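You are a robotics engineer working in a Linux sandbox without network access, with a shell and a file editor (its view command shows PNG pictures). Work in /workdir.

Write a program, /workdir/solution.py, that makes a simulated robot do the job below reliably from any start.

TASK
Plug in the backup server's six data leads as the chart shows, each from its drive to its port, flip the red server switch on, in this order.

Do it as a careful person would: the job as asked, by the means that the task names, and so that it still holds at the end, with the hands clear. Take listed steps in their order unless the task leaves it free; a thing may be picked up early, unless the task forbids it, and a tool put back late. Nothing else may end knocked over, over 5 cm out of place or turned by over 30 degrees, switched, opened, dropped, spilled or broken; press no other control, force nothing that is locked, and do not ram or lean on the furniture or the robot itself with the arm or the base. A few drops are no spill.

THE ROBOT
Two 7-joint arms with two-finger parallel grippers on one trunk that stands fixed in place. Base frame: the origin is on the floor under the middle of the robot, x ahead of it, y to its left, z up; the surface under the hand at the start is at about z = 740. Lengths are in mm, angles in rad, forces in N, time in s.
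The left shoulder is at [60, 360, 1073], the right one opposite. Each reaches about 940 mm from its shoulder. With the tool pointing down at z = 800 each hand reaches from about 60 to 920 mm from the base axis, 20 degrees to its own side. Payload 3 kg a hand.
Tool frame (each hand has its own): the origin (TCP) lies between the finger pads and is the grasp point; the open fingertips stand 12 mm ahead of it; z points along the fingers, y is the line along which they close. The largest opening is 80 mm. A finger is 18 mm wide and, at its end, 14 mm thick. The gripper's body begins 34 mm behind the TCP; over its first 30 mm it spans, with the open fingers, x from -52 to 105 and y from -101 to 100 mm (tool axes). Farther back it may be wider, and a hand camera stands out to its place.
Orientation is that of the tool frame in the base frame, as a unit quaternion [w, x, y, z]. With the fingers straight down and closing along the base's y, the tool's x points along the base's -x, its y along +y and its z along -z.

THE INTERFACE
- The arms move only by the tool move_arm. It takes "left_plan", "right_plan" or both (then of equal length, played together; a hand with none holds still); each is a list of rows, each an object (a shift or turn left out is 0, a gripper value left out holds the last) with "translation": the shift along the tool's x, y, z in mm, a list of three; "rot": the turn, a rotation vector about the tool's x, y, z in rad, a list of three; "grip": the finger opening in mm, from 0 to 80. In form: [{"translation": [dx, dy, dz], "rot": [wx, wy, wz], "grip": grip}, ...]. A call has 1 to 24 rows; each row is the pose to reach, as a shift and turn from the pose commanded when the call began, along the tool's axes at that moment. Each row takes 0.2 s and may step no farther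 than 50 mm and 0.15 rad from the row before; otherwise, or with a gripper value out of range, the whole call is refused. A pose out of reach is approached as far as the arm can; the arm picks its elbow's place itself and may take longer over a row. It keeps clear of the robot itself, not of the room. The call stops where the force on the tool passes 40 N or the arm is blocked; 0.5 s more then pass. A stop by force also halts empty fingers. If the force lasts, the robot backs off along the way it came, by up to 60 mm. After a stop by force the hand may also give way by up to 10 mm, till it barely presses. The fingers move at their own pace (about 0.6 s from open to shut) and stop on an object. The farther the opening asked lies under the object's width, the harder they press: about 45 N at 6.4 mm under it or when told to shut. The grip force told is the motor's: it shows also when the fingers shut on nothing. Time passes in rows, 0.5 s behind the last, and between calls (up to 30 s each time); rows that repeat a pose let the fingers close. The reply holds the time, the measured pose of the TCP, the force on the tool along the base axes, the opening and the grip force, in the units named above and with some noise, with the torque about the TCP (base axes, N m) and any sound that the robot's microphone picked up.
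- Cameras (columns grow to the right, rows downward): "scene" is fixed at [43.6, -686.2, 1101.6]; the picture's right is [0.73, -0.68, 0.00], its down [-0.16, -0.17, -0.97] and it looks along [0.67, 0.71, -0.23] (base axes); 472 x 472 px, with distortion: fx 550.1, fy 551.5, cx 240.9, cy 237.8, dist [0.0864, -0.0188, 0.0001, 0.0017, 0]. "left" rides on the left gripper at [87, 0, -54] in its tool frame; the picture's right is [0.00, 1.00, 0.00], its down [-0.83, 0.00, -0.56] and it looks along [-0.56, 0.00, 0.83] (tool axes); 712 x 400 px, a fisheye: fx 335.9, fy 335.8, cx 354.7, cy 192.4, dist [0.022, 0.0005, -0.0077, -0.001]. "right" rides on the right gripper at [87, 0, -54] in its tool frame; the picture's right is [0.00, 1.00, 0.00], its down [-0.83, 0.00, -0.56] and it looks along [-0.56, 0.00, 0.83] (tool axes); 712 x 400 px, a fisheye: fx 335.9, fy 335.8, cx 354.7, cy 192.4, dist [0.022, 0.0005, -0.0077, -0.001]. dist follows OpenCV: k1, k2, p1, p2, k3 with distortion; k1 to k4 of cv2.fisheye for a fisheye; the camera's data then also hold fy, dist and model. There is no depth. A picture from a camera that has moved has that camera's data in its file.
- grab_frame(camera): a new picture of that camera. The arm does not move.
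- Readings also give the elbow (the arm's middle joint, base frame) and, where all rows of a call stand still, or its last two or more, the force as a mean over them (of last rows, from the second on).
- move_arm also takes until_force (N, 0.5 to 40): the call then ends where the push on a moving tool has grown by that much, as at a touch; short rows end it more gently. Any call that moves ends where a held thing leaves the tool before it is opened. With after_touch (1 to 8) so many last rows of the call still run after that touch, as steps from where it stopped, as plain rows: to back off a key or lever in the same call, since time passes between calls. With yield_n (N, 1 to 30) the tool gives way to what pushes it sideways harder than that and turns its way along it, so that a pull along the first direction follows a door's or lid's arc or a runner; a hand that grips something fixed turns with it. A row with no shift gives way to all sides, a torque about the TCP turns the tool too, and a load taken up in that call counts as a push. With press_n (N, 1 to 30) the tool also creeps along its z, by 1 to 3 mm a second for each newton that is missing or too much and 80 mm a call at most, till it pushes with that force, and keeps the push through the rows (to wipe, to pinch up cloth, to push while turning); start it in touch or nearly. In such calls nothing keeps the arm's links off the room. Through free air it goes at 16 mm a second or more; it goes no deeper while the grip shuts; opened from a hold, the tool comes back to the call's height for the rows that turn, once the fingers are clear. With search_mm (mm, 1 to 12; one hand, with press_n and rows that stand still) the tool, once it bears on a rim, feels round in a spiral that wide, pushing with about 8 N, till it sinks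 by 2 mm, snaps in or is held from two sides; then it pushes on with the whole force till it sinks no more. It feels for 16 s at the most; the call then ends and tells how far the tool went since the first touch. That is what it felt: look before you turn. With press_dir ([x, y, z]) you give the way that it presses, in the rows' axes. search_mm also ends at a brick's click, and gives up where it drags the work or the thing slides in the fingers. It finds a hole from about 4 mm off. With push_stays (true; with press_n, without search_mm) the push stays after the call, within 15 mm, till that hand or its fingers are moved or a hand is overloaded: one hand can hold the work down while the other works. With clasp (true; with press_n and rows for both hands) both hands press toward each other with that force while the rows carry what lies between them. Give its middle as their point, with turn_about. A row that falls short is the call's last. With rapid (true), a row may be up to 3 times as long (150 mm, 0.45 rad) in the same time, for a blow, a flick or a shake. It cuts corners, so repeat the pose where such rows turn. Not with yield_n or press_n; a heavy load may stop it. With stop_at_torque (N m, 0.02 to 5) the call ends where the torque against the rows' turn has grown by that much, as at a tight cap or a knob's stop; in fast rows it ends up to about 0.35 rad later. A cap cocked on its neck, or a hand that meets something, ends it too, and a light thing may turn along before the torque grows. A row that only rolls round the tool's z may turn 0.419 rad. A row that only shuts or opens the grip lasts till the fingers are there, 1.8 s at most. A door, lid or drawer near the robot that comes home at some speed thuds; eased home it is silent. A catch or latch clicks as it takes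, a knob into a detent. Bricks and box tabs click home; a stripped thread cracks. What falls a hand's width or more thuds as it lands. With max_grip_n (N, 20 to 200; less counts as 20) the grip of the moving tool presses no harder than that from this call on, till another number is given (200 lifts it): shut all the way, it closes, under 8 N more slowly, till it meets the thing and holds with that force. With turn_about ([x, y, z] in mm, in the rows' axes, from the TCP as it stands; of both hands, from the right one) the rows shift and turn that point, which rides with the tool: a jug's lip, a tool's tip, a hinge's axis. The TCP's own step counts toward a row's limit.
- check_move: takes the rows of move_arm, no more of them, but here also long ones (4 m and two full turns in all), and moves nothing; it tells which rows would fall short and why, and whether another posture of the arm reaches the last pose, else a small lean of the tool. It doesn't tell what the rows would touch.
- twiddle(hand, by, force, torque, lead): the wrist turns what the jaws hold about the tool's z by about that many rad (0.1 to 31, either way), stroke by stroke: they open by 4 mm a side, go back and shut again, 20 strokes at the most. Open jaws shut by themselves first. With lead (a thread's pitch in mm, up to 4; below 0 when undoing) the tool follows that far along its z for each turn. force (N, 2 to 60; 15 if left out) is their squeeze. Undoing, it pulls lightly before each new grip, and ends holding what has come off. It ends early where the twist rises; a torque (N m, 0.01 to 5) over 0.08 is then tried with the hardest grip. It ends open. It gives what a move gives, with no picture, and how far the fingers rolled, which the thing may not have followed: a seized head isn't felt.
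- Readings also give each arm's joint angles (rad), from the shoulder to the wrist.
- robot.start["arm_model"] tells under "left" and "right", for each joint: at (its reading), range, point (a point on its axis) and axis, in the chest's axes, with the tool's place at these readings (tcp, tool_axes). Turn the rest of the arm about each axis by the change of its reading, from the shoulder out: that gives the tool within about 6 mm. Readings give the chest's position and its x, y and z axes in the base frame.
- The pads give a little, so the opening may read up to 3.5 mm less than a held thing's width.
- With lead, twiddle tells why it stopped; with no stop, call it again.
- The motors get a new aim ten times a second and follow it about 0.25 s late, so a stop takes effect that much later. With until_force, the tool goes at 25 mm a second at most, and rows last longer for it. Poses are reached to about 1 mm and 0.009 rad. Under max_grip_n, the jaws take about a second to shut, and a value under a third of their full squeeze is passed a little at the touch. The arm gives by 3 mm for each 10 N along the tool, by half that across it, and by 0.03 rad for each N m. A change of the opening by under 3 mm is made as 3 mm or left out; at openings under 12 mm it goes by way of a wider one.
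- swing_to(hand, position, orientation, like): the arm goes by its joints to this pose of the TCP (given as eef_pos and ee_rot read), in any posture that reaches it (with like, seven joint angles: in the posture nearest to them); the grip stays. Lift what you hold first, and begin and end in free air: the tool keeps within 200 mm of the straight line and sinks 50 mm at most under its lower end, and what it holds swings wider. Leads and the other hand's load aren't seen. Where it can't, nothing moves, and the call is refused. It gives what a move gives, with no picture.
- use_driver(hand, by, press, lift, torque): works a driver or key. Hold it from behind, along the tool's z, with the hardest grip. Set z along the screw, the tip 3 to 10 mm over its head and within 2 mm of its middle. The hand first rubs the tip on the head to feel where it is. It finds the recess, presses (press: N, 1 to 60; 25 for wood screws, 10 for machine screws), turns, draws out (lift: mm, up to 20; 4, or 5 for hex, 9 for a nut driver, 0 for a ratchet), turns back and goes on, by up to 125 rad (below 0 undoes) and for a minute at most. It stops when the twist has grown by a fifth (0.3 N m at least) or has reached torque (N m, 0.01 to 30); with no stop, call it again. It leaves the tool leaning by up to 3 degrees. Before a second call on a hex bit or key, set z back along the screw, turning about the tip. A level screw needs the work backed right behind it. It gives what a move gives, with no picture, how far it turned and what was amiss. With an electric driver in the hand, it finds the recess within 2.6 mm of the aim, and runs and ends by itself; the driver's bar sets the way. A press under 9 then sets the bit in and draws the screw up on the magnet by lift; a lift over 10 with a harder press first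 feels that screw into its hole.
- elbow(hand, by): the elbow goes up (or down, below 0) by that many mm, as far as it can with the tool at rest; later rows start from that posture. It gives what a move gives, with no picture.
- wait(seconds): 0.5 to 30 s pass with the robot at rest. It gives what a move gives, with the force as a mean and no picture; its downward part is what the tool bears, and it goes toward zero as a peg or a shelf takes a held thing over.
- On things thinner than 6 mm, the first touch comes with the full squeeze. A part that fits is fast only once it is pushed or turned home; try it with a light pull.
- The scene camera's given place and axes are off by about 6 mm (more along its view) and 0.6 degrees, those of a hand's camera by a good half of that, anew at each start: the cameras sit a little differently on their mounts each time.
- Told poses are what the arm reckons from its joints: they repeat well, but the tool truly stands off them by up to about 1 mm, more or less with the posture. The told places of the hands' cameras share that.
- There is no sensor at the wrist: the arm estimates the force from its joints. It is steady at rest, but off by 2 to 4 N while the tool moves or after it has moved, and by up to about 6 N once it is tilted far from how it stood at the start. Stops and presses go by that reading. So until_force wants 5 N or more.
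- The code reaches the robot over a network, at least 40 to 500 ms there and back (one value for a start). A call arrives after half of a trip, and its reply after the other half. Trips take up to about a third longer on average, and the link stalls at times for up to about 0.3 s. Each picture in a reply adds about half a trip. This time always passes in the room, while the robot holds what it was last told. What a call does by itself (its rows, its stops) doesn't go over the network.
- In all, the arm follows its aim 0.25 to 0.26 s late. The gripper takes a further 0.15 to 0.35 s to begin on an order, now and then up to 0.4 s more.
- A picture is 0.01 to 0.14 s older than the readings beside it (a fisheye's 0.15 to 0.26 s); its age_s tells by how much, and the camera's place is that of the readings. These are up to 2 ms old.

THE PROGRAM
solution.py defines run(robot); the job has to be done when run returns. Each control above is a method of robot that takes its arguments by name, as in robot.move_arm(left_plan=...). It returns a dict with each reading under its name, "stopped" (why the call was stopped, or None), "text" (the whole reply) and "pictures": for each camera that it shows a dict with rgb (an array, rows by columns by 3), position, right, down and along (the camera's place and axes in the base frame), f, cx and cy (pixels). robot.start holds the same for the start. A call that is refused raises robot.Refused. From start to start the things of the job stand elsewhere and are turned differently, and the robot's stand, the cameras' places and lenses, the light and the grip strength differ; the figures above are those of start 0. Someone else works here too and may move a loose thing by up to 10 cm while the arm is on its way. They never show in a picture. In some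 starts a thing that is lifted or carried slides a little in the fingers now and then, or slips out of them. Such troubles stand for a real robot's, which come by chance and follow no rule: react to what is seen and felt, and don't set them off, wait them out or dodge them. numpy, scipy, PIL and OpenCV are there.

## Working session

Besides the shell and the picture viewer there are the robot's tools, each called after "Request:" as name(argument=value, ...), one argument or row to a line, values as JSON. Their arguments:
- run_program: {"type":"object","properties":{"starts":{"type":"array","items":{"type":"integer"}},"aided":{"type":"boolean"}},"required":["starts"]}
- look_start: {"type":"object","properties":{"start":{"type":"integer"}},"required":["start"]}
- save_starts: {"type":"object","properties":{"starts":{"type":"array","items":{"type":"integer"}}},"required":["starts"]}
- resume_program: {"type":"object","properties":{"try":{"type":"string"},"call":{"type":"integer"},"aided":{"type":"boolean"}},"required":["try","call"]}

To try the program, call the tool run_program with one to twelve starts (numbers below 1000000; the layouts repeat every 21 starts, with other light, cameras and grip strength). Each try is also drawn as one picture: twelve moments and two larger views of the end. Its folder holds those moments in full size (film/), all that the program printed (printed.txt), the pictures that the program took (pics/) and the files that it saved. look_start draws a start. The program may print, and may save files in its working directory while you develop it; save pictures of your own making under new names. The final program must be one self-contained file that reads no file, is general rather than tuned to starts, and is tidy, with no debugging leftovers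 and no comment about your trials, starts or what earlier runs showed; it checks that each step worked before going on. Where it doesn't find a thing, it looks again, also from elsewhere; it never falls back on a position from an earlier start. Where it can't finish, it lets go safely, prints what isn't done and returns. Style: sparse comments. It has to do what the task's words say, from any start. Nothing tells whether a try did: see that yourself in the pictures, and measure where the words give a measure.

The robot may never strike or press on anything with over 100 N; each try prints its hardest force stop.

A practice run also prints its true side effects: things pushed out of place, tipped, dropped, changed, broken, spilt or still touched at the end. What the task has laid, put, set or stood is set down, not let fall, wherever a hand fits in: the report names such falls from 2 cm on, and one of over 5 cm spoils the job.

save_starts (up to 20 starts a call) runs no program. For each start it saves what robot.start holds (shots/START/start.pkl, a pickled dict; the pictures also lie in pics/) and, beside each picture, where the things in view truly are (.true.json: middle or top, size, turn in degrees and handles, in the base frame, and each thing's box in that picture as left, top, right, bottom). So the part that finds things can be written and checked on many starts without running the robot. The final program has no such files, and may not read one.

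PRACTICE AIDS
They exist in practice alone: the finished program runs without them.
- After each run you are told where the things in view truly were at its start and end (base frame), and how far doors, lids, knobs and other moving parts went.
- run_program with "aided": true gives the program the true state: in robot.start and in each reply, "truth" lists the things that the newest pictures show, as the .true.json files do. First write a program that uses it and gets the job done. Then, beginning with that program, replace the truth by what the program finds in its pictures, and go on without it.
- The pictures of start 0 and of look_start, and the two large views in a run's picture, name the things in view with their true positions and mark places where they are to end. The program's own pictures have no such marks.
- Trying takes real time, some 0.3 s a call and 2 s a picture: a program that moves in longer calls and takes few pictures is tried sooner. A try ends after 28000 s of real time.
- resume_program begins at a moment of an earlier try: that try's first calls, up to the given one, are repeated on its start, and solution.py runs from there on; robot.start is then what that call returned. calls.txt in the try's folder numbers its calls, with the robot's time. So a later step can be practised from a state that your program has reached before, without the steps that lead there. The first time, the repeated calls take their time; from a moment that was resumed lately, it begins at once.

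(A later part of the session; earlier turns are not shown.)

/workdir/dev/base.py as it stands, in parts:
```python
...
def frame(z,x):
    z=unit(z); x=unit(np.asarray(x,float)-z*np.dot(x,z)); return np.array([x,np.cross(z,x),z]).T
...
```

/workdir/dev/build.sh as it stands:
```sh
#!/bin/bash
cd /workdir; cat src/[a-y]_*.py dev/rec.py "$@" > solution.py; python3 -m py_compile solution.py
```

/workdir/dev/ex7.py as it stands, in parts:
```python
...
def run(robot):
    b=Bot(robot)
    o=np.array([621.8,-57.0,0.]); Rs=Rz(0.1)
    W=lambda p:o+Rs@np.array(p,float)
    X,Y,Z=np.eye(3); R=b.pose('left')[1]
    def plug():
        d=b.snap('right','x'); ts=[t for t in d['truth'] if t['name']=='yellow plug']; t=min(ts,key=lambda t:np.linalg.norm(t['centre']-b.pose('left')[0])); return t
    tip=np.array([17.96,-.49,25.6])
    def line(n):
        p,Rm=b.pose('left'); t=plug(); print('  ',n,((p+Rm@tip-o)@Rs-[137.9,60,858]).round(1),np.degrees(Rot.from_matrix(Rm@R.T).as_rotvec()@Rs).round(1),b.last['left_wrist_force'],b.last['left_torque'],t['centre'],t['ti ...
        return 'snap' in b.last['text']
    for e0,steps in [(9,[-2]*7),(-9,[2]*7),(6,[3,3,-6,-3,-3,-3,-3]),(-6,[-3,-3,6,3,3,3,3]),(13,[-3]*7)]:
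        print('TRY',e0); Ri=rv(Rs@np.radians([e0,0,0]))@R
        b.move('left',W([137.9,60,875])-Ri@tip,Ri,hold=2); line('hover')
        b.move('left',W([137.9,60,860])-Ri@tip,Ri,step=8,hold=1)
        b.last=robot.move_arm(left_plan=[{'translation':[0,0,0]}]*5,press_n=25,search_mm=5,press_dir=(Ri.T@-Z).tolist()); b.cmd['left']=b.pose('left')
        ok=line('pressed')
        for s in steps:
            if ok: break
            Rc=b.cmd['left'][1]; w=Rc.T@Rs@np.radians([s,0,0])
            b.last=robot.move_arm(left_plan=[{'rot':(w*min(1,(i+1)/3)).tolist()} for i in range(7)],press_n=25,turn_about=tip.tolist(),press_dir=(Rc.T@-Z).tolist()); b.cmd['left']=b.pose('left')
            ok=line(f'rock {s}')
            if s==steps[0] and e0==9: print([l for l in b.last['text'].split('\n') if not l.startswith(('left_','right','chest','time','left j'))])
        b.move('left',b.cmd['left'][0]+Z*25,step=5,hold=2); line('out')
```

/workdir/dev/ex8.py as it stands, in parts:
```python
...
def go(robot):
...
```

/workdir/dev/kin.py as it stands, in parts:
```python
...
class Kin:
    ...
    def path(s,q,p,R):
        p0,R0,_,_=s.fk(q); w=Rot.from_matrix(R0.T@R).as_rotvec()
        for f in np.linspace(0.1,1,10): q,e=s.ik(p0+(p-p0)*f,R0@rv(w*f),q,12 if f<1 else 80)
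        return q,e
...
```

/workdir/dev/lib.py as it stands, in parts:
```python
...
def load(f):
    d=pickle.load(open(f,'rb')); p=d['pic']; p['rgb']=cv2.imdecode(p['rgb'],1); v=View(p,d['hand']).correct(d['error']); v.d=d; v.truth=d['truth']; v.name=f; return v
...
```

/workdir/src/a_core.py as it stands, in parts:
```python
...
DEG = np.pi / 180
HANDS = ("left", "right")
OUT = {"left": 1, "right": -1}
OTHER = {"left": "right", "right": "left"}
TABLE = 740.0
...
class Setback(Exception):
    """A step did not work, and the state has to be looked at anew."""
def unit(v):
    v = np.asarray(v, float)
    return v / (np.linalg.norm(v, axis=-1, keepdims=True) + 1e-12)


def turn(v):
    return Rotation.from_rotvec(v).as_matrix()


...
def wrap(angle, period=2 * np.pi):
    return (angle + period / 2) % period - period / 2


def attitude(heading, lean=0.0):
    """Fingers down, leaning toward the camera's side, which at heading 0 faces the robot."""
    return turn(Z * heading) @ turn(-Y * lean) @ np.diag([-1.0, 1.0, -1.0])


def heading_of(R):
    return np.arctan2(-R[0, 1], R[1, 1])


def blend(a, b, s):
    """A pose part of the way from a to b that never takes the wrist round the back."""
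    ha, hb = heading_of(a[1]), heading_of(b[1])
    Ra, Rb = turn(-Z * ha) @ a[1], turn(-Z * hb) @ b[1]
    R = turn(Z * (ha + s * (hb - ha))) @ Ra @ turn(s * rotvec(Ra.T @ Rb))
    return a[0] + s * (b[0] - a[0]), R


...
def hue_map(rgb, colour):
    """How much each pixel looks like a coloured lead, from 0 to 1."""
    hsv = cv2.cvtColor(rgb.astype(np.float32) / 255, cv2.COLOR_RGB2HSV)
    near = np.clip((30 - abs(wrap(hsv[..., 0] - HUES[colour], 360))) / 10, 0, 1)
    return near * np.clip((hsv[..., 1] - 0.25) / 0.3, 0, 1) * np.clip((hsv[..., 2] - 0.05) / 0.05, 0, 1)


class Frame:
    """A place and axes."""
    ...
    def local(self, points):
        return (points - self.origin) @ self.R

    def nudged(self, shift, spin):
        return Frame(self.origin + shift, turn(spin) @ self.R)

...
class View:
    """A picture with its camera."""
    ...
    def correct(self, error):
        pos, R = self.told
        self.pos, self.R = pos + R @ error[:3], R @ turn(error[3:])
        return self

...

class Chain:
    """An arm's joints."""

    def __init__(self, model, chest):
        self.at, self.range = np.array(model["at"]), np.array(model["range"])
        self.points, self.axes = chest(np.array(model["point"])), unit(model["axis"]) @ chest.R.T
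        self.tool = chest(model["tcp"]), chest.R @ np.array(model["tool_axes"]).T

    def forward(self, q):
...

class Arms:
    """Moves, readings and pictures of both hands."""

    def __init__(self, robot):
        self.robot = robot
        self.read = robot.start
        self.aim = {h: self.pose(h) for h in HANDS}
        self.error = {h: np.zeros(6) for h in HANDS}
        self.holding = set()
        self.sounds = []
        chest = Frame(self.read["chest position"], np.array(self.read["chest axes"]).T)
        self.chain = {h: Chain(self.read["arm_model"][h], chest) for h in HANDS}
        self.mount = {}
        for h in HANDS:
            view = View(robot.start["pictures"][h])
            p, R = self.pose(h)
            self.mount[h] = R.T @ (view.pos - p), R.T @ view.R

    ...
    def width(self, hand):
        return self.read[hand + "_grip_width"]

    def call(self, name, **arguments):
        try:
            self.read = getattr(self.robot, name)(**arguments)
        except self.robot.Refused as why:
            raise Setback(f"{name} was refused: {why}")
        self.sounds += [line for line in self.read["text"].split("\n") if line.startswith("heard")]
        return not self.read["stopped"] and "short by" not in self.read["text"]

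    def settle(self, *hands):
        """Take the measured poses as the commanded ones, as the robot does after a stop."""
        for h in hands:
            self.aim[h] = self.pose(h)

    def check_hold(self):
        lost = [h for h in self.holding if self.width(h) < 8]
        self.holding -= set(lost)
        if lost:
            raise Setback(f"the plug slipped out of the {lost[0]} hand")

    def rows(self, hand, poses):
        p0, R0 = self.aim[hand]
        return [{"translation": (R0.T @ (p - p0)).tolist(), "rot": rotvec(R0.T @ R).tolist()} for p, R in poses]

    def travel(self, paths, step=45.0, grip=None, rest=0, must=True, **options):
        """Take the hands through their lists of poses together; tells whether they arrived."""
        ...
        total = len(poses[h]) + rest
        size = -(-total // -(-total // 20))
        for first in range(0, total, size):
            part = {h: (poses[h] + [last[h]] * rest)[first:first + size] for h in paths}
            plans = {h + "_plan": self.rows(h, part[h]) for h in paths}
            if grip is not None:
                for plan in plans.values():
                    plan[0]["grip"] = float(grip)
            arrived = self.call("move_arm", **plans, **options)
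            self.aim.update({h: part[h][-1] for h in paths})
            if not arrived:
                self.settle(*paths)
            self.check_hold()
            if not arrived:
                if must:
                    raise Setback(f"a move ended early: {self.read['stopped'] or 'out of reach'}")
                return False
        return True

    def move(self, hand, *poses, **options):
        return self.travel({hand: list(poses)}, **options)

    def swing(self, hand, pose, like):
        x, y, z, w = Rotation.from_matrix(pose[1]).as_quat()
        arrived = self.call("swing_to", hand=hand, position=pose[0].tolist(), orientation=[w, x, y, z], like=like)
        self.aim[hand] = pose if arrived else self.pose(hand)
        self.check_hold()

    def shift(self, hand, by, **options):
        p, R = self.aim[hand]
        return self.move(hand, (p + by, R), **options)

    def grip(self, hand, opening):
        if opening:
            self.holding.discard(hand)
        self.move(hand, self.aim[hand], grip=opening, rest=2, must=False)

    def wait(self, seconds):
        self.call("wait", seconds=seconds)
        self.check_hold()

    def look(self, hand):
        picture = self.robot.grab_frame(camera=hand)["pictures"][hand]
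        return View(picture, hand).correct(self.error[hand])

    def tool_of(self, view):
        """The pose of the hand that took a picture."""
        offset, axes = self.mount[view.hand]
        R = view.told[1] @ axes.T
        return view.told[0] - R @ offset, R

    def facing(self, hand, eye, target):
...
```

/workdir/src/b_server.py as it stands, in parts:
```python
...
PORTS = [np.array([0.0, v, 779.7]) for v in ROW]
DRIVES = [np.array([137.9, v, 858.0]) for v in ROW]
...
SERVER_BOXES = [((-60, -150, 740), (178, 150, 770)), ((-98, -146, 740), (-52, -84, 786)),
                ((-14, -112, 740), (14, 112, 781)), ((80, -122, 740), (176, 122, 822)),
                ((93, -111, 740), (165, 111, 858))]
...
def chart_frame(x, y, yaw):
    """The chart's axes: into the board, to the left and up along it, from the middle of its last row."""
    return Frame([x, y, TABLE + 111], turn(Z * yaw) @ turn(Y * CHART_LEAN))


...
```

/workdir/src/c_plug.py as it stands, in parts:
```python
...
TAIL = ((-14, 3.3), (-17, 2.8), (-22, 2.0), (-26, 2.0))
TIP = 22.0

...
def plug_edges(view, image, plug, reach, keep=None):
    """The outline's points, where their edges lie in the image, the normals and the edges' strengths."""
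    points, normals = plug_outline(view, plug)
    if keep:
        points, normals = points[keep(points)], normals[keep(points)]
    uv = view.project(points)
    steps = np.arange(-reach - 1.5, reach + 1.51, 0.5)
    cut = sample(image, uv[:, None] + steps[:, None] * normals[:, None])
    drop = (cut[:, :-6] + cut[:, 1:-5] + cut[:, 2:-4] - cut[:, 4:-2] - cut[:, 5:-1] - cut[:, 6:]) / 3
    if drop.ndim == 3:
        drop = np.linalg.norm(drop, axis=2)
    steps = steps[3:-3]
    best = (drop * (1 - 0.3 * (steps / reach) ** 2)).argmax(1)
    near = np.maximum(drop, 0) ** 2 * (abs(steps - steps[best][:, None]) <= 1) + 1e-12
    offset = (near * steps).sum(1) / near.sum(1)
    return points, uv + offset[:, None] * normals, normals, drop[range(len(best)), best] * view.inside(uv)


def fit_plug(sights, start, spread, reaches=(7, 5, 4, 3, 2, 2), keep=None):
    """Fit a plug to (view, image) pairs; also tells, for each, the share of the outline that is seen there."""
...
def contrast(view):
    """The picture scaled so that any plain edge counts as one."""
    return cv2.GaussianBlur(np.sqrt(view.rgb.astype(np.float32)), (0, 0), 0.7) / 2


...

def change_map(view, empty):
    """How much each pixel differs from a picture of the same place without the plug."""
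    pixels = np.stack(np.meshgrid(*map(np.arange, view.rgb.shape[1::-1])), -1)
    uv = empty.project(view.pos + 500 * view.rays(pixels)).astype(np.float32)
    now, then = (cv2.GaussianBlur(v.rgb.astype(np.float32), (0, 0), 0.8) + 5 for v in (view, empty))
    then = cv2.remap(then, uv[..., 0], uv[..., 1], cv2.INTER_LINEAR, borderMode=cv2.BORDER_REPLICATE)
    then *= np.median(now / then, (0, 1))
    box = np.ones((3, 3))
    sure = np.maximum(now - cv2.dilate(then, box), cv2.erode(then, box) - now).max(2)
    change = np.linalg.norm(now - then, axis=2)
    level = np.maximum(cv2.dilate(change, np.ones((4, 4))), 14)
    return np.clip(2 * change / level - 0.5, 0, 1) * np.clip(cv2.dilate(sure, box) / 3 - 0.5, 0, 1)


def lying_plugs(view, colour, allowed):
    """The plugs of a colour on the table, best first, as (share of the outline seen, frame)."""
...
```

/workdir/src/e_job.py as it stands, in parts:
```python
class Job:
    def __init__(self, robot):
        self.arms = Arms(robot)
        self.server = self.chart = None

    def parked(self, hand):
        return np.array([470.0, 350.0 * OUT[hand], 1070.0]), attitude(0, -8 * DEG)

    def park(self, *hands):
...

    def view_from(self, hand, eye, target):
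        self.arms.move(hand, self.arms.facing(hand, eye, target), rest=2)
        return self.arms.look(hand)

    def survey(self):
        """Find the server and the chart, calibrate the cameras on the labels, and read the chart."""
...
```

```bash
cd /workdir; python3 -c "
import numpy as np
np.set_printoptions(precision=1,suppress=True)
print(np.load('dev/servers.npy').T); print(np.load('dev/charts.npy').T)"; python3 -c "
import json
d=json.load(open('/workdir/shots/0/pics/000_left.true.json')); print(type(d)); print(str(d)[:900])"; head -20 runs/015_start9/printed.txt | cut -c1-400
```

```text
[[ 638  622  614  620  584  618  568  616  488  658  620  512  558  668
   670  598  556  618  578  628]
 [  38   22  -72  -88  -88  -64 -102  -54   62  -84  -92   -8  -54  -72
  -108 -120  -78  -58  -66  -68]
 [   0    6    0   -2  -12   -2    6    2    4  -14    4   -4   -4   -2
    10   -2    4    6    2   -6]]
[[ 891.3  855.5  899.7  853.8  886.8  851.   841.1  918.5  804.7  913.7
   842.3  787.1  780.1  896.6  917.3  843.4  843.4  856.3  867.4  943.8]
 [ 202.7   66.5    4.6  -99.2 -236.4 -117.8 -180.9 -123.8  -56.7  -74.2
  -104.1  136.2   23.4 -110.8 -104.7 -147.5   17.3  -86.5  -92.3 -105. ]
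 [  -0.1    0.    -0.    -0.     0.1    0.    -0.     0.     0.2    0.
     0.1   -0.     0.    -0.     0.    -0.     0.1   -0.    -0.1   -0.1]]
<class 'dict'>
{'time_s': 0.0, 'things': [{'name': 'red data lead', 'centre': [552.0, 209.0, 743.0], 'corners': [[617.0, 231.0, 742.0], [469.0, 236.0, 746.0], [462.0, 189.0, 746.0], [621.0, 193.0, 742.0]], 'top_z': 746.0, 'box': [192, -52, 281, 100]}, {'name': 'red plug', 'centre': [449.0, 239.0, 746.0], 'size': [17.0, 12.0, 41.0], 'yaw': -98.0, 'tilt': 90, 'foot_top_z': [740.0, 752.0], 'box': [247, -82, 272, -42]}, {'name': 'red plug', 'centre': [442.0, 192.0, 746.0], 'size': [17.0, 12.0, 41.0], 'yaw': -98.0, 'tilt': 90, 'foot_top_z': [740.0, 752.0], 'box': [201, -81, 232, -40]}, {'name': 'yellow data lead', 'centre': [603.0, -272.0, 743.0], 'corners': [[529.0, -224.0, 746.0], [512.0, -269.0, 746.0], [667.0, -306.0, 742.0], [678.0, -280.0, 742.0]], 'top_z': 746.0, 'box': [-18, 48, 37, 158]}, {'name': 'yellow plug', 'centre': [510.0, -216.0, 746.0], 'size': [17.0, 12.0, 41.0], 'yaw': -112.0, 'tilt': 90head: cannot open 'runs/015_start9/printed.txt' for reading: No such file or directory
```

```bash
cd /workdir; python3 - <<'EOF'
import re
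s=open('src/a_core.py').read()
# drop the joint model
a=s.index('class Chain:'); b=s.index('class Arms:')
s=s[:a]+s[b:]
s=s.replace('''        chest = Frame(self.read["chest position"], np.array(self.read["chest axes"]).T)
        self.chain = {h: Chain(self.read["arm_model"][h], chest) for h in HANDS}
''','')
s=s.replace("self.holding = set()","self.gripped = {}")
s=s.replace('''        lost = [h for h in self.holding if self.width(h) < 8]
        self.holding -= set(lost)
        if lost:
            raise Setback(f"the plug slipped out of the {lost[0]} hand")
''','''        slipped = [h for h, width in self.gripped.items() if self.width(h) < min(width - 3, 8) or self.width(h) < 1]
        self.gripped = {h: self.width(h) for h in self.gripped if self.width(h) >= 1}
        if slipped:
            raise Setback(f"the plug slipped out of the {slipped[0]} hand")

    def force(self, hand):
        return np.array(self.read[hand + "_wrist_force"], float)

    def reaches(self, hand, *poses):
        report = self.robot.check_move(**{hand + "_plan": self.rows(hand, poses)})["text"]
        return "short" not in report
''')
s=s.replace('''                return False
        return True

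    def move(''','''                return False
            for h in paths:
                if OUT[h] * self.read[h + "_elbow"][1] > 520:
                    self.call("elbow", hand=h, by=200)
        return True

    def move(''')
s=s.replace('''    def grip(self, hand, opening):
        if opening:
            self.holding.discard(hand)
        self.move(hand, self.aim[hand], grip=opening, rest=2, must=False)
''','''    def open(self, hand, opening):
        self.gripped.pop(hand, None)
        self.move(hand, self.aim[hand], grip=opening, rest=2, must=False)

    def shut(self, hand):
        self.move(hand, self.aim[hand], grip=0, rest=2, must=False)
        if self.width(hand) >= 1:
            self.gripped[hand] = self.width(hand)
        return self.width(hand)
''')
s=s.replace('''    def nudged(self, shift, spin):''','''    def carry(self, inner):
        """A frame that is given in this one's axes."""
        return Frame(self(inner.origin), self.R @ inner.R)

    def inner(self, outer):
        return Frame(self.local(outer.origin), self.R.T @ outer.R)

    def nudged(self, shift, spin):''')
s=s.replace('''def heading_of(R):''','''def outward(hand, degrees=90):
    """The heading that turns a hand's camera so far toward its own side."""
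    return -OUT[hand] * degrees * DEG


def heading_of(R):''')
s=s.replace('''        """The pose of the hand that took a picture."""
        offset, axes = self.mount[view.hand]
        R = view.told[1] @ axes.T
        return view.told[0] - R @ offset, R
''','''        """The frame of the hand that took a picture."""
        offset, axes = self.mount[view.hand]
        R = view.told[1] @ axes.T
        return Frame(view.told[0] - R @ offset, R)
''')
open('src/a_core.py','w').write(s)
EOF
cat > src/d_room.py <<'EOF'
HAND_BOXES = [((-9, -30, -34), (9, 30, 12)), ((-20, -101, -100), (20, 101, -34)), ((-53, -21, -89), (-25, 21, -47)),
              ((77, -21, -79), (109, 21, -47)), ((-55, -55, -320), (55, 55, -100))]
HAND_POINTS = np.vstack([np.stack(np.meshgrid(*[np.linspace(a, b, (b - a) // 10 + 2) for a, b in zip(*box)]), -1).reshape(-1, 3)
                         for box in HAND_BOXES])
CHART_BOXES = [((0, -215, -120), (20, 215, 280))]
SHELF = 670.0
LEAN = 46 * DEG


def gap(pose, frame, boxes):
    """How far a hand in this pose stays from the boxes."""
    points = frame.local(Frame(*pose)(HAND_POINTS))
    return min(np.linalg.norm(points - np.clip(points, low, high), axis=1).min() for low, high in boxes)


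def hidden(eye, places, frame, boxes):
    """Which places lie in or behind the boxes."""
    eye = frame.local(eye)
    rays = frame.local(places) - eye + 1e-6
    covered = False
    for low, high in boxes:
        a, b = (low - eye - 3) / rays, (high - eye + 3) / rays
        covered = covered | (np.minimum(a, b).max(-1).clip(0) < np.maximum(a, b).min(-1).clip(None, 1))
    return covered


def grip_frame(wide, lean=LEAN, ahead=7.5, beyond=5.0):
    """Where a plug sits in the tool's frame when it is gripped by its width, or else by its thickness."""
    axis, near = np.array([np.sin(lean), 0, np.cos(lean)]), np.array([np.cos(lean), 0, -np.sin(lean)])
    return Frame(ahead * axis - beyond * near, np.array([Y, -near, axis] if wide else [near, Y, axis]).T)


TABLE_GRIP = grip_frame(True, 90 * DEG, 0, 9)


def tool_for(plug, grip, heading=0.0):
    """The hand's pose that has a plug in this grip; of the two, the one nearer to the heading."""
    both = [plug.R @ np.diag([s, s, 1]) @ grip.R.T for s in (1, -1)]
    R = min(both, key=lambda R: abs(wrap(heading_of(R) - heading)))
    return plug.origin - R @ grip.origin, R
EOF
python3 - <<'EOF'
import sys; sys.path.insert(0,'/workdir')
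exec(open('/workdir/dev/lib.py').read())
import json
S=np.load('/workdir/dev/servers.npy'); C=np.load('/workdir/dev/charts.npy')
for n in range(20):
    s=Frame([S[n,0],S[n,1],0],turn(Z*S[n,2]*DEG)); c=chart_frame(*C[n])
    T={}
    for cam in ('scene','left','right'):
        for t in json.load(open(f'/workdir/shots/{n}/pics/000_{cam}.true.json'))['things']:
            if t['name'].endswith('plug'): T[(t['name'],tuple(t['centre']))]=t
    out={}
    for (name,_),t in T.items():
        ya=(t['yaw']-90)*DEG; a=np.array([np.cos(ya),np.sin(ya),0]); plug=Frame(np.array(t['centre'])-1.5*a,np.array([np.cross(Z,a),Z,a]).T)
        pose=min([tool_for(plug,TABLE_GRIP,h) for h in (0,np.pi)],key=lambda p:p[1][2,2])
        g=min(gap(pose,s,SERVER_BOXES),gap(pose,c,CHART_BOXES),SHELF-Frame(*pose)(HAND_POINTS)[:,1].max())
        out.setdefault(name[0],[]).append(int(g))
    print(n,{k:v for k,v in out.items() if min(v)<20 or len(v)<2},'chart u',s.local(c.origin).round())
EOF
```

```text
0 {'y': [11, 58]} chart u [253. 165. 851.]
1 {} chart u [237.  20. 851.]
2 {'r': [21, 19]} chart u [286.  77. 851.]
3 {} chart u [234.  -3. 851.]
4 {'r': [19, 14], 'w': [19, 7]} chart u [327. -82. 851.]
5 {'w': [52, 19]} chart u [235. -46. 851.]
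6 {'r': [18, 8], 'y': [2, 2]} chart u [ 263. -107.  851.]
7 {} chart u [300. -80. 851.]
8 {'r': [19, 16]} chart u [ 308. -141.  851.]
9 {} chart u [246.  71. 851.]
10 {} chart u [221. -28. 851.]
11 {'r': [39, 19]} chart u [264. 163. 851.]
12 {'r': [35, 19]} chart u [216.  93. 851.]
13 {} chart u [230. -31. 851.]
14 {} chart u [244. -40. 851.]
15 {'y': [11, 66]} chart u [246. -19. 851.]
16 {'r': [15, 0], 'w': [21, 8]} chart u [293.  75. 851.]
17 {} chart u [234. -53. 851.]
18 {'r': [39, 19]} chart u [288. -36. 851.]
19 {'r': [18, 0]} chart u [318.  -4. 851.]
```

```bash
cd /workdir; ls src; cat > dev/k6.py <<'EOF'
exec(open('/workdir/dev/lib.py').read())
import json
S=np.load('/workdir/dev/servers.npy'); C=np.load('/workdir/dev/charts.npy')
for n,col in ((6,'yellow'),(16,'red'),(4,'white'),(6,'red'),(19,'red')):
    s=Frame([S[n,0],S[n,1],0],turn(Z*S[n,2]*DEG)); c=chart_frame(*C[n])
    T={}
    for cam in ('scene','left','right'):
        for t in json.load(open(f'/workdir/shots/{n}/pics/000_{cam}.true.json'))['things']:
            if t['name']==col+' plug': T[tuple(t['centre'])]=t
    for t in T.values():
        ya=(t['yaw']-90)*DEG; a=np.array([np.cos(ya),np.sin(ya),0]); plug=Frame(np.array(t['centre'])-1.5*a,np.array([np.cross(Z,a),Z,a]).T)
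        res=[]
        for ln in (90,75,105):
            pose=min([tool_for(plug,grip_frame(True,ln*DEG,0,9),h) for h in (0,np.pi)],key=lambda p:p[1][2,2])
            res.append([int(gap(pose,s,[b])) for b in SERVER_BOXES]+[int(gap(pose,c,CHART_BOXES))])
        print(n,col,s.local(plug.origin).round(),round(wrap(ya-s.yaw+np.pi)/DEG),res)
EOF
python3 dev/k6.py
```

```text
a_core.py
b_server.py
c_plug.py
d_room.py
e_job.py
6 yellow [-107. -195.  746.] 2 [[34, 2, 75, 139, 149, 261], [24, 0, 63, 111, 116, 242], [39, 7, 86, 157, 173, 277]]
6 yellow [-106. -243.  746.] 2 [[34, 2, 81, 150, 163, 252], [24, 0, 71, 125, 134, 234], [44, 7, 90, 177, 189, 269]]
16 red [ 80. 240. 746.] -5 [[19, 247, 48, 15, 26, 123], [12, 251, 56, 14, 24, 107], [12, 244, 41, 16, 29, 140]]
16 red [ 77. 192. 746.] -4 [[11, 204, 36, 0, 1, 127], [11, 208, 47, 0, 0, 112], [11, 199, 27, 0, 11, 145]]
4 white [-25. 253. 746.] 14 [[19, 236, 39, 71, 88, 207], [17, 240, 42, 60, 74, 199], [12, 232, 39, 78, 95, 216]]
4 white [-13. 207. 746.] 15 [[18, 193, 7, 47, 60, 187], [12, 198, 8, 28, 37, 172], [12, 188, 1, 56, 69, 196]]
6 red [-17. 246. 746.] -7 [[18, 230, 32, 86, 96, 249], [12, 230, 30, 66, 76, 228], [12, 230, 35, 101, 116, 265]]
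6 red [-23. 198. 746.] -7 [[17, 182, 8, 65, 72, 238], [12, 182, 1, 36, 43, 223], [12, 182, 15, 83, 100, 254]]
19 red [ 56. 249. 746.] 15 [[18, 257, 60, 28, 42, 169], [15, 264, 69, 28, 42, 147], [12, 248, 51, 28, 42, 183]]
19 red [ 68. 203. 746.] 14 [[18, 222, 52, 0, 0, 155], [12, 229, 64, 0, 0, 138], [5, 212, 45, 0, 0, 172]]
```

```bash
cd /workdir; python3 - <<'EOF'
s=open('src/e_job.py').read()
a=s.index('class Job:'); b=s.index('    def view_from')
head='''class Room:
    """The robot with what it knows of the server and the chart."""

    def __init__(self, robot):
        self.arms = Arms(robot)
        self.server = self.chart = None

    def park(self, *hands):
        for hand in hands:
            self.arms.swing(hand, (np.array([470.0, 350.0 * OUT[hand], 1070.0]), attitude(0, -8 * DEG)), EASY_POSTURE)

    def clearance(self, pose):
        to_shelf = SHELF - abs(Frame(*pose)(HAND_POINTS)[:, 1]).max()
        return min(gap(pose, self.server, SERVER_BOXES), gap(pose, self.chart, CHART_BOXES), to_shelf)

'''
open('src/e_job.py','w').write(head+s[b:])
s=open('src/d_room.py').read()
s=s.replace('LEAN = 46 * DEG\n','LEAN = 46 * DEG\nEASY_POSTURE = [0, -0.3, 0, 2.4, 0, 1.2, 0]\n')
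open('src/d_room.py','w').write(s)
s=open('src/c_plug.py').read()
s=s.replace('''def change_map(''','''def plug_map(view, colour):
    return contrast(view) if colour == "white" else hue_map(view.rgb, colour)


def change_map(''')
s=s.replace("if keep:\n        points, normals = points[keep(points)], normals[keep(points)]\n","if keep:\n        shown = keep(points)\n        points, normals = points[shown], normals[shown]\n")
open('src/c_plug.py','w').write(s)
EOF
git mv 2>/dev/null; mv src/e_job.py src/e_room.py
cat > src/f_lead.py <<'EOF'
class End:
    """One end of a lead: its socket, and the heading and grip of the hand that serves it."""

    def __init__(self, server, socket, sideways_for=None):
        self.socket = socket
        self.wide = sideways_for is not None
        self.heading = server.yaw + (outward(sideways_for) if self.wide else 0)
        self.grip = grip_frame(self.wide)
        self.seated = False

    def plug(self, server, height=-SEAT):
        """The plug upright, with its tip so high over the socket's rim."""
        return server.carry(Frame(self.socket + (TIP + height) * Z, np.diag([1.0, -1.0, -1.0])))


class Lead:
    """One lead and its way from the table into its sockets, an end in each hand."""

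    def __init__(self, room, colour, drive, port):
        self.room, self.arms, self.server, self.colour = room, room.arms, room.server, colour
        self.driver = "left" if drive < 3 else "right"
        self.porter = OTHER[self.driver]
        self.ends = {self.driver: End(self.server, DRIVES[drive], self.driver), self.porter: End(self.server, PORTS[port])}
        end = self.ends[self.driver]
        pose = tool_for(end.plug(self.server), end.grip, end.heading)
        if gap(pose, room.chart, CHART_BOXES) < 6 or not self.arms.reaches(self.driver, pose):
            self.ends[self.driver] = End(self.server, DRIVES[drive])
        self.spot = np.array([np.clip(self.server(-110, 0, 0)[0], 365, 400), 0, 930])
        self.held = {}
        self.shunned = []

    def ready(self, hand):
        """Whether a hand holds its plug so that it can be put in."""
        end = self.ends[hand]
        if hand not in self.arms.gripped or abs(self.arms.width(hand) - (16.2 if end.wide else 11.2)) > 1.6:
            return False
        off = end.grip.inner(self.held[hand])
        return abs(off.origin[2]) < 5 and np.linalg.norm(off.origin[:2]) < 6 and off.R[2, 2] > np.cos(10 * DEG)

    def on_table(self, view):
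        def allowed(places):
            free = (places[..., 0] > 300) & (places[..., 0] < 900) & (abs(places[..., 1]) < 640)
            return free & ~(hidden(view.pos, places, self.server, SERVER_BOXES) | hidden(view.pos, places, self.room.chart, CHART_BOXES))

        return [plug for share, plug in lying_plugs(view, self.colour, allowed) if share > 0.5]

    def best_pick(self, plugs, hands=HANDS):
        """The (hand, pose, plug) that leaves the most room, or None."""
        options = []
        for plug in plugs:
            axis = unit(plug.R[:, 2] * [1, 1, 0])
            flat = Frame(plug.origin * [1, 1, 0] + (TABLE + 6) * Z, np.array([np.cross(Z, axis), Z, axis]).T)
            R = attitude(np.arctan2(-axis[1], -axis[0]))
            failures = sum(np.linalg.norm(plug.origin - place) < 15 for place in self.shunned)
            for roll in (0, -4, 4):
                rolled = turn(axis * roll * DEG) @ R
                pose = flat.origin - rolled[:, 2] * (9 + abs(roll) / 4), rolled
                room = self.room.clearance(pose)
                for hand in hands:
                    side = np.clip(OUT[hand] * self.server.local(plug.origin)[1], -100, 100)
                    if room > 3 and side > -100:
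                        options.append((min(room, 15) - abs(roll) + side / 10 - 20 * failures - abs(pose[0][1]) / 200, hand, pose, plug))
        for _, hand, pose, plug in sorted(options, key=lambda o: -o[0]):
            if self.arms.reaches(hand, (pose[0] + 80 * Z, pose[1]), pose):
                return hand, pose, plug
        return None

    def search(self):
        choice = self.best_pick([plug for hand in HANDS for plug in self.on_table(self.arms.look(hand))])
        for x, y in ((400, 350), (680, 400), (420, 80)):
            for hand in HANDS:
                if choice is None:
                    target = np.array([x, y * OUT[hand], TABLE])
                    choice = self.best_pick(self.on_table(self.room.view_from(hand, target + [-90, 0, 320], target)))
                    self.room.park(hand)
        if choice is None:
            raise Setback(f"no {self.colour} plug was found within reach")
        return choice

    def pick(self):
        """Take one of the plugs off the table."""
        arms = self.arms
        self.room.park(*HANDS)
        hand, pose, plug = self.search()
        arms.move(hand, (pose[0] * [1, 1, 0] + 1000 * Z, pose[1]), grip=32)
        for _ in range(4):
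            arms.move(hand, (pose[0] + 80 * Z, pose[1]), rest=2)
            choice = self.best_pick(self.on_table(arms.look(hand)), [hand])
            if choice is None:
                break
            moved = np.linalg.norm(choice[1][0] - pose[0])
            _, pose, plug = choice
            if moved < 12:
                arms.move(hand, (pose[0] + 22 * Z, pose[1]), step=30)
                if arms.move(hand, pose, rest=1, until_force=12, must=False) and 9.5 < arms.shut(hand) < 18.2:
                    self.held[hand] = Frame(*pose).inner(plug)
                    return
                arms.open(hand, 32)
                break
        self.shunned.append(plug.origin)
        raise Setback(f"the {self.colour} plug was not taken")

    def hang_pose(self, hand):
        """Where a hand must be for the lead's other plug to hang at the spot."""
        R = attitude(outward(hand))
        drop = 352 if self.held[hand].R[0, 2] > 0.94 else 317
        return self.spot + 67 * R[:, 0] + drop * Z, R

    def hoist(self, hand):
        """Lift the lead beside the server till it hangs free, and bring it to the spot."""
        arms = self.arms
        (p, R), top = arms.aim[hand], self.hang_pose(hand)
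        if p[2] < 1150:
            clear = p + 60 * Z + 50 * R[:, 0] * (p[2] < 800)
            y = OUT[hand] * np.clip(OUT[hand] * p[1], max(240 + OUT[hand] * self.server.origin[1], 200), 400)
            beside = np.array([self.spot[0], y, 0])
            arms.move(hand, (clear, R), (beside + 1050 * Z, blend((p, R), top, 0.5)[1]), (beside + top[0][2] * Z, top[1]), step=30)
        arms.move(hand, top, step=20)

    def circle(self, hand):
        """Three pictures of the spot."""
        return [self.room.view_from(hand, self.spot + 180 * attitude(outward(hand, degrees))[:, 0] + 100 * Z, self.spot + 10 * Z)
                for degrees in (150, 125, 100)]

    def hanging(self, hand):
        """The hanging plug and the pictures that show it."""
        arms, holder = self.arms, OTHER[hand]
        if self.colour == "white":
            pose = arms.aim[holder]
            arms.shift(holder, 200 * OUT[holder] * Y, step=25)
            empty = self.circle(hand)
            arms.move(holder, pose, step=20)
            arms.wait(2)
            sights = [(view, change_map(view, before)) for view, before in zip(self.circle(hand), empty)]
        else:
            sights = [(view, hue_map(view.rgb, self.colour)) for view in self.circle(hand)]
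        plug, shares = hanging_plug(sights, self.spot, (60, 60, 39))
        if shares.min() < 0.4:
            raise Setback(f"the hanging {self.colour} plug was not seen")
        return plug, sights

    def catch(self, hand):
        """Take the plug that hangs from the other hand, which turns it to suit."""
        arms, holder, grip = self.arms, OTHER[hand], self.ends[hand].grip
        arms.move(hand, (self.spot + [0, 230 * OUT[hand], 110], attitude(outward(hand, 120), 20 * DEG)), grip=50)
        for _ in range(4):
            plug, sights = self.hanging(hand)
            twist = wrap(outward(hand, 115) - heading_of(tool_for(plug, grip, outward(hand, 115))[1]))
            if abs(twist) < 18 * DEG and np.linalg.norm(plug.origin - self.spot) < 35:
                break
            p, R = arms.aim[holder]
            if not -20 * DEG < -OUT[holder] * (heading_of(R) + twist) < 165 * DEG:
                twist -= np.sign(twist) * np.pi
            steps = [turn(Z * twist * s) for s in (1 / 3, 2 / 3, 1)]
            arms.move(holder, *[(np.minimum(self.spot + spin @ (p - plug.origin), [1e3, 1e3, 1300]), spin @ R) for spin in steps], step=15)
            arms.wait(1)
        else:
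            raise Setback(f"the {self.colour} plug would not hang to suit")
        for distance in (45, 0):
            p, R = tool_for(plug, grip, outward(hand, 115))
            arms.move(hand, (p + distance * R @ np.array([np.cos(LEAN), 0, -np.sin(LEAN)]), R), step=30 if distance else 12, rest=2)
            if distance:
                view = arms.look(hand)
                plug, shares = fit_plug(sights + [(view, plug_map(view, self.colour))], plug, [3, 3, 3, 0.1, 0.1, 0.2], (4, 3, 2, 2))
        self.held[hand] = Frame(p, R).inner(plug)
        if not arms.shut(hand) >= 1:
            raise Setback(f"the hanging {self.colour} plug was missed")
        self.inspect(hand)

    def inspect(self, hand):
        """See how the plug sits in the fingers."""
        view = self.arms.look(hand)
        tool, wide = self.arms.tool_of(view), self.ends[hand].wide
        axis = unit(self.held[hand].R[:, 2] * [1, 0, 1])
        start = Frame(self.held[hand].origin * [1, 0, 1], grip_frame(wide, np.arctan2(axis[0], axis[2])).R)
        spread = [0.4, 3, 4, 0.04, 0.01, 0.01] if wide else [3, 0.4, 4, 0.01, 0.04, 0.01]
        plug, shares = fit_plug([(view, plug_map(view, self.colour))], tool.carry(start), spread, (12, 8, 5, 3, 2, 2))
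        self.held[hand] = tool.inner(plug)
        return view

    def abreast(self, hand, lean=25):
        return self.spot + [0, 110 * OUT[hand], 160], attitude(outward(hand), lean * DEG)

    def let_hang(self, hand):
        """With both ends held: bring one hand under the other and let its plug go."""
        arms, holder = self.arms, OTHER[hand]
        if arms.aim[hand][0][2] > arms.aim[holder][0][2] - 200:
            axis = self.held[hand].R[:, 2]
            low = self.spot + 25 * Z, attitude(outward(hand, 105), np.clip(np.arctan2(axis[0], axis[2]), LEAN, 70 * DEG))
            arms.travel({hand: [self.abreast(hand), low], holder: [self.abreast(holder), self.hang_pose(holder)]}, step=25)
        arms.open(hand, 50)
        arms.move(hand, (self.spot + [0, 130 * OUT[hand], 30], attitude(outward(hand, 110), LEAN)), step=30)

    def fetch(self):
        """Get each end into its hand, in the grip that its socket needs."""
        for _ in range(10):
            holders = sorted(self.arms.gripped, key=lambda h: self.arms.aim[h][0][2])
            unready = [h for h in holders if not self.ready(h)]
            if not holders:
                self.pick()
            elif len(holders) == 1:
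                self.hoist(holders[0])
                self.catch(OTHER[holders[0]])
            elif unready:
                self.let_hang(unready[0])
            else:
                return
        raise Setback(f"the {self.colour} plugs could not be gripped well")

    def over(self, hand, height):
        """The hand's pose that has the tip of its plug so high over the socket."""
        end = self.ends[hand]
        return tool_for(end.plug(self.server, height), self.held[hand], end.heading)

    def aside(self):
        """Where the port's hand waits while the other is at the drive."""
        v = self.ends[self.driver].socket[1] + 200 * OUT[self.porter]
        return self.server(70, v, 1040), attitude(outward(self.porter))

    def to_drive(self):
        driver, porter = self.driver, self.porter
        p, R = self.over(driver, 130)
        self.arms.travel({driver: [self.abreast(driver), (p, attitude(outward(driver), 20 * DEG))],
                          porter: [self.abreast(porter), self.aside()]}, step=30)
        self.arms.move(driver, self.over(driver, 100), self.over(driver, 20), step=25, rest=2)

    def to_port(self):
        hand = self.porter
        end, front = self.ends[hand], self.server.R[:, 0]
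        p, R = self.over(hand, 20)
        self.arms.move(hand, (p - 70 * front + 190 * Z, attitude(end.heading, 10 * DEG)), (p - 70 * front + 50 * Z, R), step=30)
        self.arms.move(hand, (p, R), step=15, rest=2)

    def depth(self, hand):
        tip = Frame(*self.arms.pose(hand))(self.held[hand](TIP * Z))
        return (self.ends[hand].socket - self.server.local(tip))[2]

    def press(self, hand, rock=0.0, **options):
        """Push the plug down, rocking it about its tip; tells whether it snapped in."""
        arms, heard = self.arms, len(self.arms.sounds)
        rows = [{"rot": [0, rock * min(1, (i + 1) / 3), 0]} for i in range(7)]
        if rock:
            options["turn_about"] = self.held[hand](TIP * Z).tolist()
        arms.call("move_arm", **{hand + "_plan": rows}, press_n=25, press_dir=(-arms.aim[hand][1][2]).tolist(), **options)
        arms.settle(hand)
        return any("snap" in sound for sound in arms.sounds[heard:])

    def insert(self, hand):
        arms, end = self.arms, self.ends[hand]
        for _ in range(3):
            self.inspect(hand)
            if not self.ready(hand):
                break
            arms.move(hand, self.over(hand, 8), self.over(hand, 2), step=8, rest=2)
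            free = arms.force(hand)
            end.seated = self.press(hand) or self.depth(hand) < 2 and self.press(hand, search_mm=5)
            for rock in (5, -10, 15, -20):
                if not end.seated and self.depth(hand) > 2:
                    end.seated = self.press(hand, rock * DEG)
            arms.shift(hand, 0.45 * (arms.force(hand) - free), rest=1, must=False)
            arms.settle(hand)
            if end.seated:
                return self.leave(hand)
            arms.shift(hand, 15 * Z, step=8)
            arms.move(hand, self.over(hand, 20), rest=2)
        raise Setback(f"the {self.colour} plug did not go in")

    def leave(self, hand):
        """Let go of a seated plug and draw back from it."""
        arms = self.arms
        arms.open(hand, arms.width(hand) + 14)
        arms.settle(hand)
        p, R = arms.aim[hand]
        back = p - 45 * R[:, 2]
        arms.move(hand, (back, R), step=15)
        arms.look(hand)
        high = (back - 40 * R[:, 2]) * [1, 1, 0] + 1040 * Z
        arms.move(hand, (high, attitude(heading_of(R), 15 * DEG)), step=35)
        self.room.park(hand)

    def withdraw(self):
        """Get both hands up into free air after a setback."""
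        arms = self.arms
        for hand in HANDS:
            p, R = arms.aim[hand]
            if hand not in arms.gripped:
                arms.move(hand, (p - 40 * R[:, 2], R), (p * [1, 1, 0] - 40 * R[:, 2] + max(p[2], 1000) * Z, R), must=False)
                self.room.park(hand)
            elif p[2] < 930:
                arms.move(hand, (p * [1, 1, 0] + 930 * Z, R), step=25, must=False)

    def connect(self):
        drive, port = self.ends[self.driver], self.ends[self.porter]
        if not drive.seated:
            self.fetch()
            self.to_drive()
            self.insert(self.driver)
        if not port.seated:
            self.to_port()
            self.insert(self.porter)


EOF
sed -i 's/^TIP = 22.0/TIP, SEAT = 22.0, 9.0/' src/c_plug.py
cat > dev/rec.py <<'EOF'
import pickle as _pk, time as _time, traceback as _tb
np.set_printoptions(precision=1,suppress=True,linewidth=200)
_n=[0]; TAG=['']; TRUTH=[None]; COL=['']; LAST=[None]
_log=open('log.txt','w',buffering=1)
def note(*a): _log.write('   # '+' '.join(map(str,a))+'\n')
def _look(self,hand):
    r=self.robot.grab_frame(camera=hand); p=dict(r['pictures'][hand]); v=View(p,hand).correct(self.error[hand])
    p['rgb']=cv2.imencode('.png',v.rgb)[1]; _n[0]+=1; TRUTH[0]=v.truth=r.get('truth'); v.name=f'{_n[0]:03d}{hand[0]}_{COL[0][:1]}{TAG[0]}'
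    L=LAST[0]; held={h:(f.origin,f.R) for h,f in L.held.items()} if L else {}
    _pk.dump(dict(pic=p,hand=hand,error=self.error[hand],truth=v.truth,poses={h:self.pose(h) for h in HANDS},widths={h:self.width(h) for h in HANDS},time=self.read['time'],colour=COL[0],held=held,spot=L.spot if L else None,wide={h:e.wide for h,e in L.ends.items()} if L else None),open(v.name+'.pk','wb'))
    return v
Arms.look=_look
def things(name): return [t for t in TRUTH[0] or [] if t['name']==name]
def versus(plug):
    ts=things(COL[0]+' plug')
    if not ts: return 'no truth'
    c=plug(1.5*Z); t=min(ts,key=lambda t:np.linalg.norm(t['centre']-c)); w=plug.R[:,0]
    return f"d{(c-t['centre']).round(1)} yaw{wrap(np.arctan2(w[1],w[0])-t['yaw']*DEG,np.pi)/DEG:.0f} tilt{np.arccos(np.clip(-plug.R[2,2],-1,1))/DEG:.0f}/{t['tilt']}"
_call=Arms.call; _calls=[0]
def _logged(self,name,**a):
    try: return _call(self,name,**a)
    finally:
        r=self.read; hs=[h for h in HANDS if h+'_plan' in a or a.get('hand')==h]
        extra=[l for l in r['text'].split('\n') if not l.startswith(('left_','right_','chest','time','left joints','right joints'))]
        for h in hs or ['']:
            if h:
                p,R=self.pose(h)
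                _log.write(f"{r['time']:6.1f} {COL[0][:1]}{TAG[0]} {name[:4]} {h[0]} p{p.round().astype(int)} hd{heading_of(R)/DEG:.0f} ln{np.arccos(np.clip(-R[2,2],-1,1))/DEG:.0f} w{self.width(h)} F{np.round(r[h+'_wrist_force']).astype(int)} el{np.round(r[h+'_elbow']).astype(int)} q{np.round(r[h+'_joint angles'],1)} {' | '.join(extra)}\n")
            else: _log.write(f"{r['time']:6.1f} {TAG[0]} {name} {' | '.join(extra)}\n")
Arms.call=_logged
def _tagged(cls,name):
    f=getattr(cls,name)
    def g(self,*a,**k):
        old=TAG[0]; TAG[0]=name
        if cls is Lead: COL[0]=self.colour; LAST[0]=self
        try:
            r=f(self,*a,**k)
            if name=='hanging': note('HANG',_n[0],(r[0].origin-self.spot).round(),versus(r[0]))
            if name=='inspect':
                h=a[0]; off=self.ends[h].grip.inner(self.held[h]); note('HELD',_n[0],h,'off',off.origin.round(1),'lean',round(np.arctan2(self.held[h].R[0,2],self.held[h].R[2,2])/DEG),'w',self.arms.width(h),self.ready(h),versus(self.arms.tool_of(r).carry(self.held[h])))
            if name=='press': note('PRESS',a[1:],k,r,'depth',round(self.depth(a[0]),1))
            if name=='on_table': note('TABLE',_n[0],[(p.origin[:2].round().tolist(),versus(p)) for p in r])
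            if name=='survey':
                _pk.dump(dict(server=(self.server.origin,self.server.R),chart=(self.chart.origin,self.chart.R),error=self.arms.error,mount=self.arms.mount,rows=r),open('state.pk','wb'))
            return r
        except Setback as e:
            if not hasattr(e,'seen'): e.seen=1; note('SETBACK',name,e)
            raise
        finally: TAG[0]=old
    setattr(cls,name,g)
for _name in [n for n in 'on_table search pick hoist hanging catch inspect let_hang to_drive to_port press insert leave withdraw unplug verify set_down'.split() if hasattr(Lead,n)]: _tagged(Lead,_name)
for _name in [n for n in 'survey switch_on'.split() if hasattr(Room,n)]: _tagged(Room,_name)
_fit=fit_plug; SH=[None]
_hp=hanging_plug
def hanging_plug(*a):
    r=_hp(*a); note('shares',r[1].round(2).tolist(),versus(r[0])); return r
_reach=Arms.reaches
def _reaches(self,hand,*poses):
    r=_reach(self,hand,*poses)
    if not r or _calls[0]<2: note('REACH',r,hand,poses[-1][0].round(),self.robot.check_move(**{hand+'_plan':self.rows(hand,poses)})['text'][:400].replace('\n',' | '))
    _calls[0]+=1
    return r
Arms.reaches=_reaches
EOF
cat > dev/ex10.py <<'EOF'
def run(robot):
    room=Room(robot)
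    try:
        rows=room.survey()
        for k in (2,3):
            lead=Lead(room,*rows[k]); note('LEAD',rows[k],[e.wide for e in lead.ends.values()])
            lead.connect()
    except Setback as e: print('SETBACK',COL[0],e)
    print(round(room.arms.read['time']))
EOF
dev/build.sh dev/ex10.py
```

```text
(no output)
```

Request:
run_program(
  starts=[0,17],
  aided=true,
)

```text
start 0: the program ran to its end; ended at 48 s after 41 calls; force stops 0; side effects: nas green lead a is still touched; picture: runs/021_start0/film.png
truly, at the start (base frame, mm): red data lead middle [552.0, 209.0, 743.0]; red plug middle [449.0, 239.0, 746.0], turned -98.0 degrees; red plug middle [442.0, 192.0, 746.0], turned -98.0 degrees; yellow data lead middle [603.0, -272.0, 743.0]; yellow plug middle [510.0, -216.0, 746.0], turned -112.0 degrees; yellow plug middle [493.0, -261.0, 746.0], turned -112.0 degrees; green data lead middle [682.0, 455.0, 744.0]; green plug middle [603.0, 533.0, 746.0], turned -125.0 degrees; green plug middle [587.0, 499.0, 746.0], turned -128.0 degrees; blue data lead middle [778.0, -306.0, 743.0]; blue plug middle [669.0, -317.0, 746.0], turned -71.0 degrees; blue plug middle [684.0, -363.0, 746.0], turned -71.0 degrees; white data lead middle [703.0, 378.0, 744.0]; white plug middle [597.0, 381.0, 746.0], turned -78.0 degrees; white plug middle [597.0, 341.0, 746.0], turned -84.0 degrees; purple data lead middle [582.0, -53.0, 743.0]
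truly, at the end (base frame, mm): red data lead middle [552.0, 209.0, 743.0]; red plug middle [449.0, 239.0, 746.0], turned -98.0 degrees; red plug middle [442.0, 192.0, 746.0], turned -98.0 degrees; yellow data lead middle [603.0, -272.0, 743.0]; yellow plug middle [510.0, -216.0, 746.0], turned -112.0 degrees; yellow plug middle [493.0, -261.0, 746.0], turned -112.0 degrees; green data lead middle [682.0, 455.0, 744.0]; green plug middle [603.0, 533.0, 746.0], turned -125.0 degrees; green plug middle [587.0, 499.0, 746.0], turned -128.0 degrees; blue data lead middle [778.0, -306.0, 743.0]; blue plug middle [669.0, -317.0, 746.0], turned -71.0 degrees; blue plug middle [684.0, -363.0, 746.0], turned -71.0 degrees; white data lead middle [703.0, 378.0, 744.0]; white plug middle [597.0, 381.0, 746.0], turned -78.0 degrees; white plug middle [597.0, 341.0, 746.0], turned -84.0 degrees; purple data lead middle [582.0, -53.0, 743.0]
SETBACK green the green plug was not taken
48

start 17: the program ran to its end; ended at 125 s after 89 calls; force stops 0; side effects: nas green lead a is still touched; picture: runs/021_start17/film.png
truly, at the start (base frame, mm): red data lead middle [651.0, 130.0, 744.0]; red plug middle [574.0, 208.0, 746.0], turned -124.0 degrees; red plug middle [548.0, 168.0, 746.0], turned -123.0 degrees; yellow data lead middle [708.0, -391.0, 743.0]; yellow plug middle [609.0, -345.0, 746.0], turned -102.0 degrees; yellow plug middle [599.0, -392.0, 746.0], turned -102.0 degrees; green data lead middle [707.0, 401.0, 743.0]; green plug middle [606.0, 442.0, 746.0], turned -99.0 degrees; green plug middle [598.0, 395.0, 746.0], turned -99.0 degrees; blue data lead middle [719.0, -524.0, 743.0]; blue plug middle [622.0, -474.0, 746.0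], turned -105.0 degrees; blue plug middle [610.0, -520.0, 746.0], turned -105.0 degrees; white data lead middle [589.0, 208.0, 743.0]; white plug middle [502.0, 274.0, 746.0], turned -115.0 degrees; white plug middle [482.0, 230.0, 746.0], turned -115.0 degrees; purple data lead middle [531.0, -152.0, 743.0]
truly, at the end (base frame, mm): red data lead middle [651.0, 130.0, 744.0]; red plug middle [574.0, 208.0, 746.0], turned -124.0 degrees; red plug middle [548.0, 168.0, 746.0], turned -123.0 degrees; yellow data lead middle [708.0, -391.0, 743.0]; yellow plug middle [609.0, -345.0, 746.0], turned -102.0 degrees; yellow plug middle [599.0, -392.0, 746.0], turned -102.0 degrees; green data lead middle [397.0, -129.0, 993.0]; green plug middle [403.0, -104.0, 1088.0], turned -87.0 degrees; green plug middle [393.0, -225.0, 830.0], turned -43.0 degrees; blue data lead middle [719.0, -524.0, 743.0]; blue plug middle [622.0, -474.0, 746.0], turned -105.0 degrees; blue plug middle [610.0, -520.0, 746.0], turned -105.0 degrees; white data lead middle [589.0, 208.0, 743.0]; white plug middle [502.0, 274.0, 746.0], turned -115.0 degrees; white plug middle [482.0, 230.0, 746.0], turned -115.0 degrees; purple data lead middle [531.0, -152.0, 743.0]
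SETBACK green the plug slipped out of the left hand
125
```

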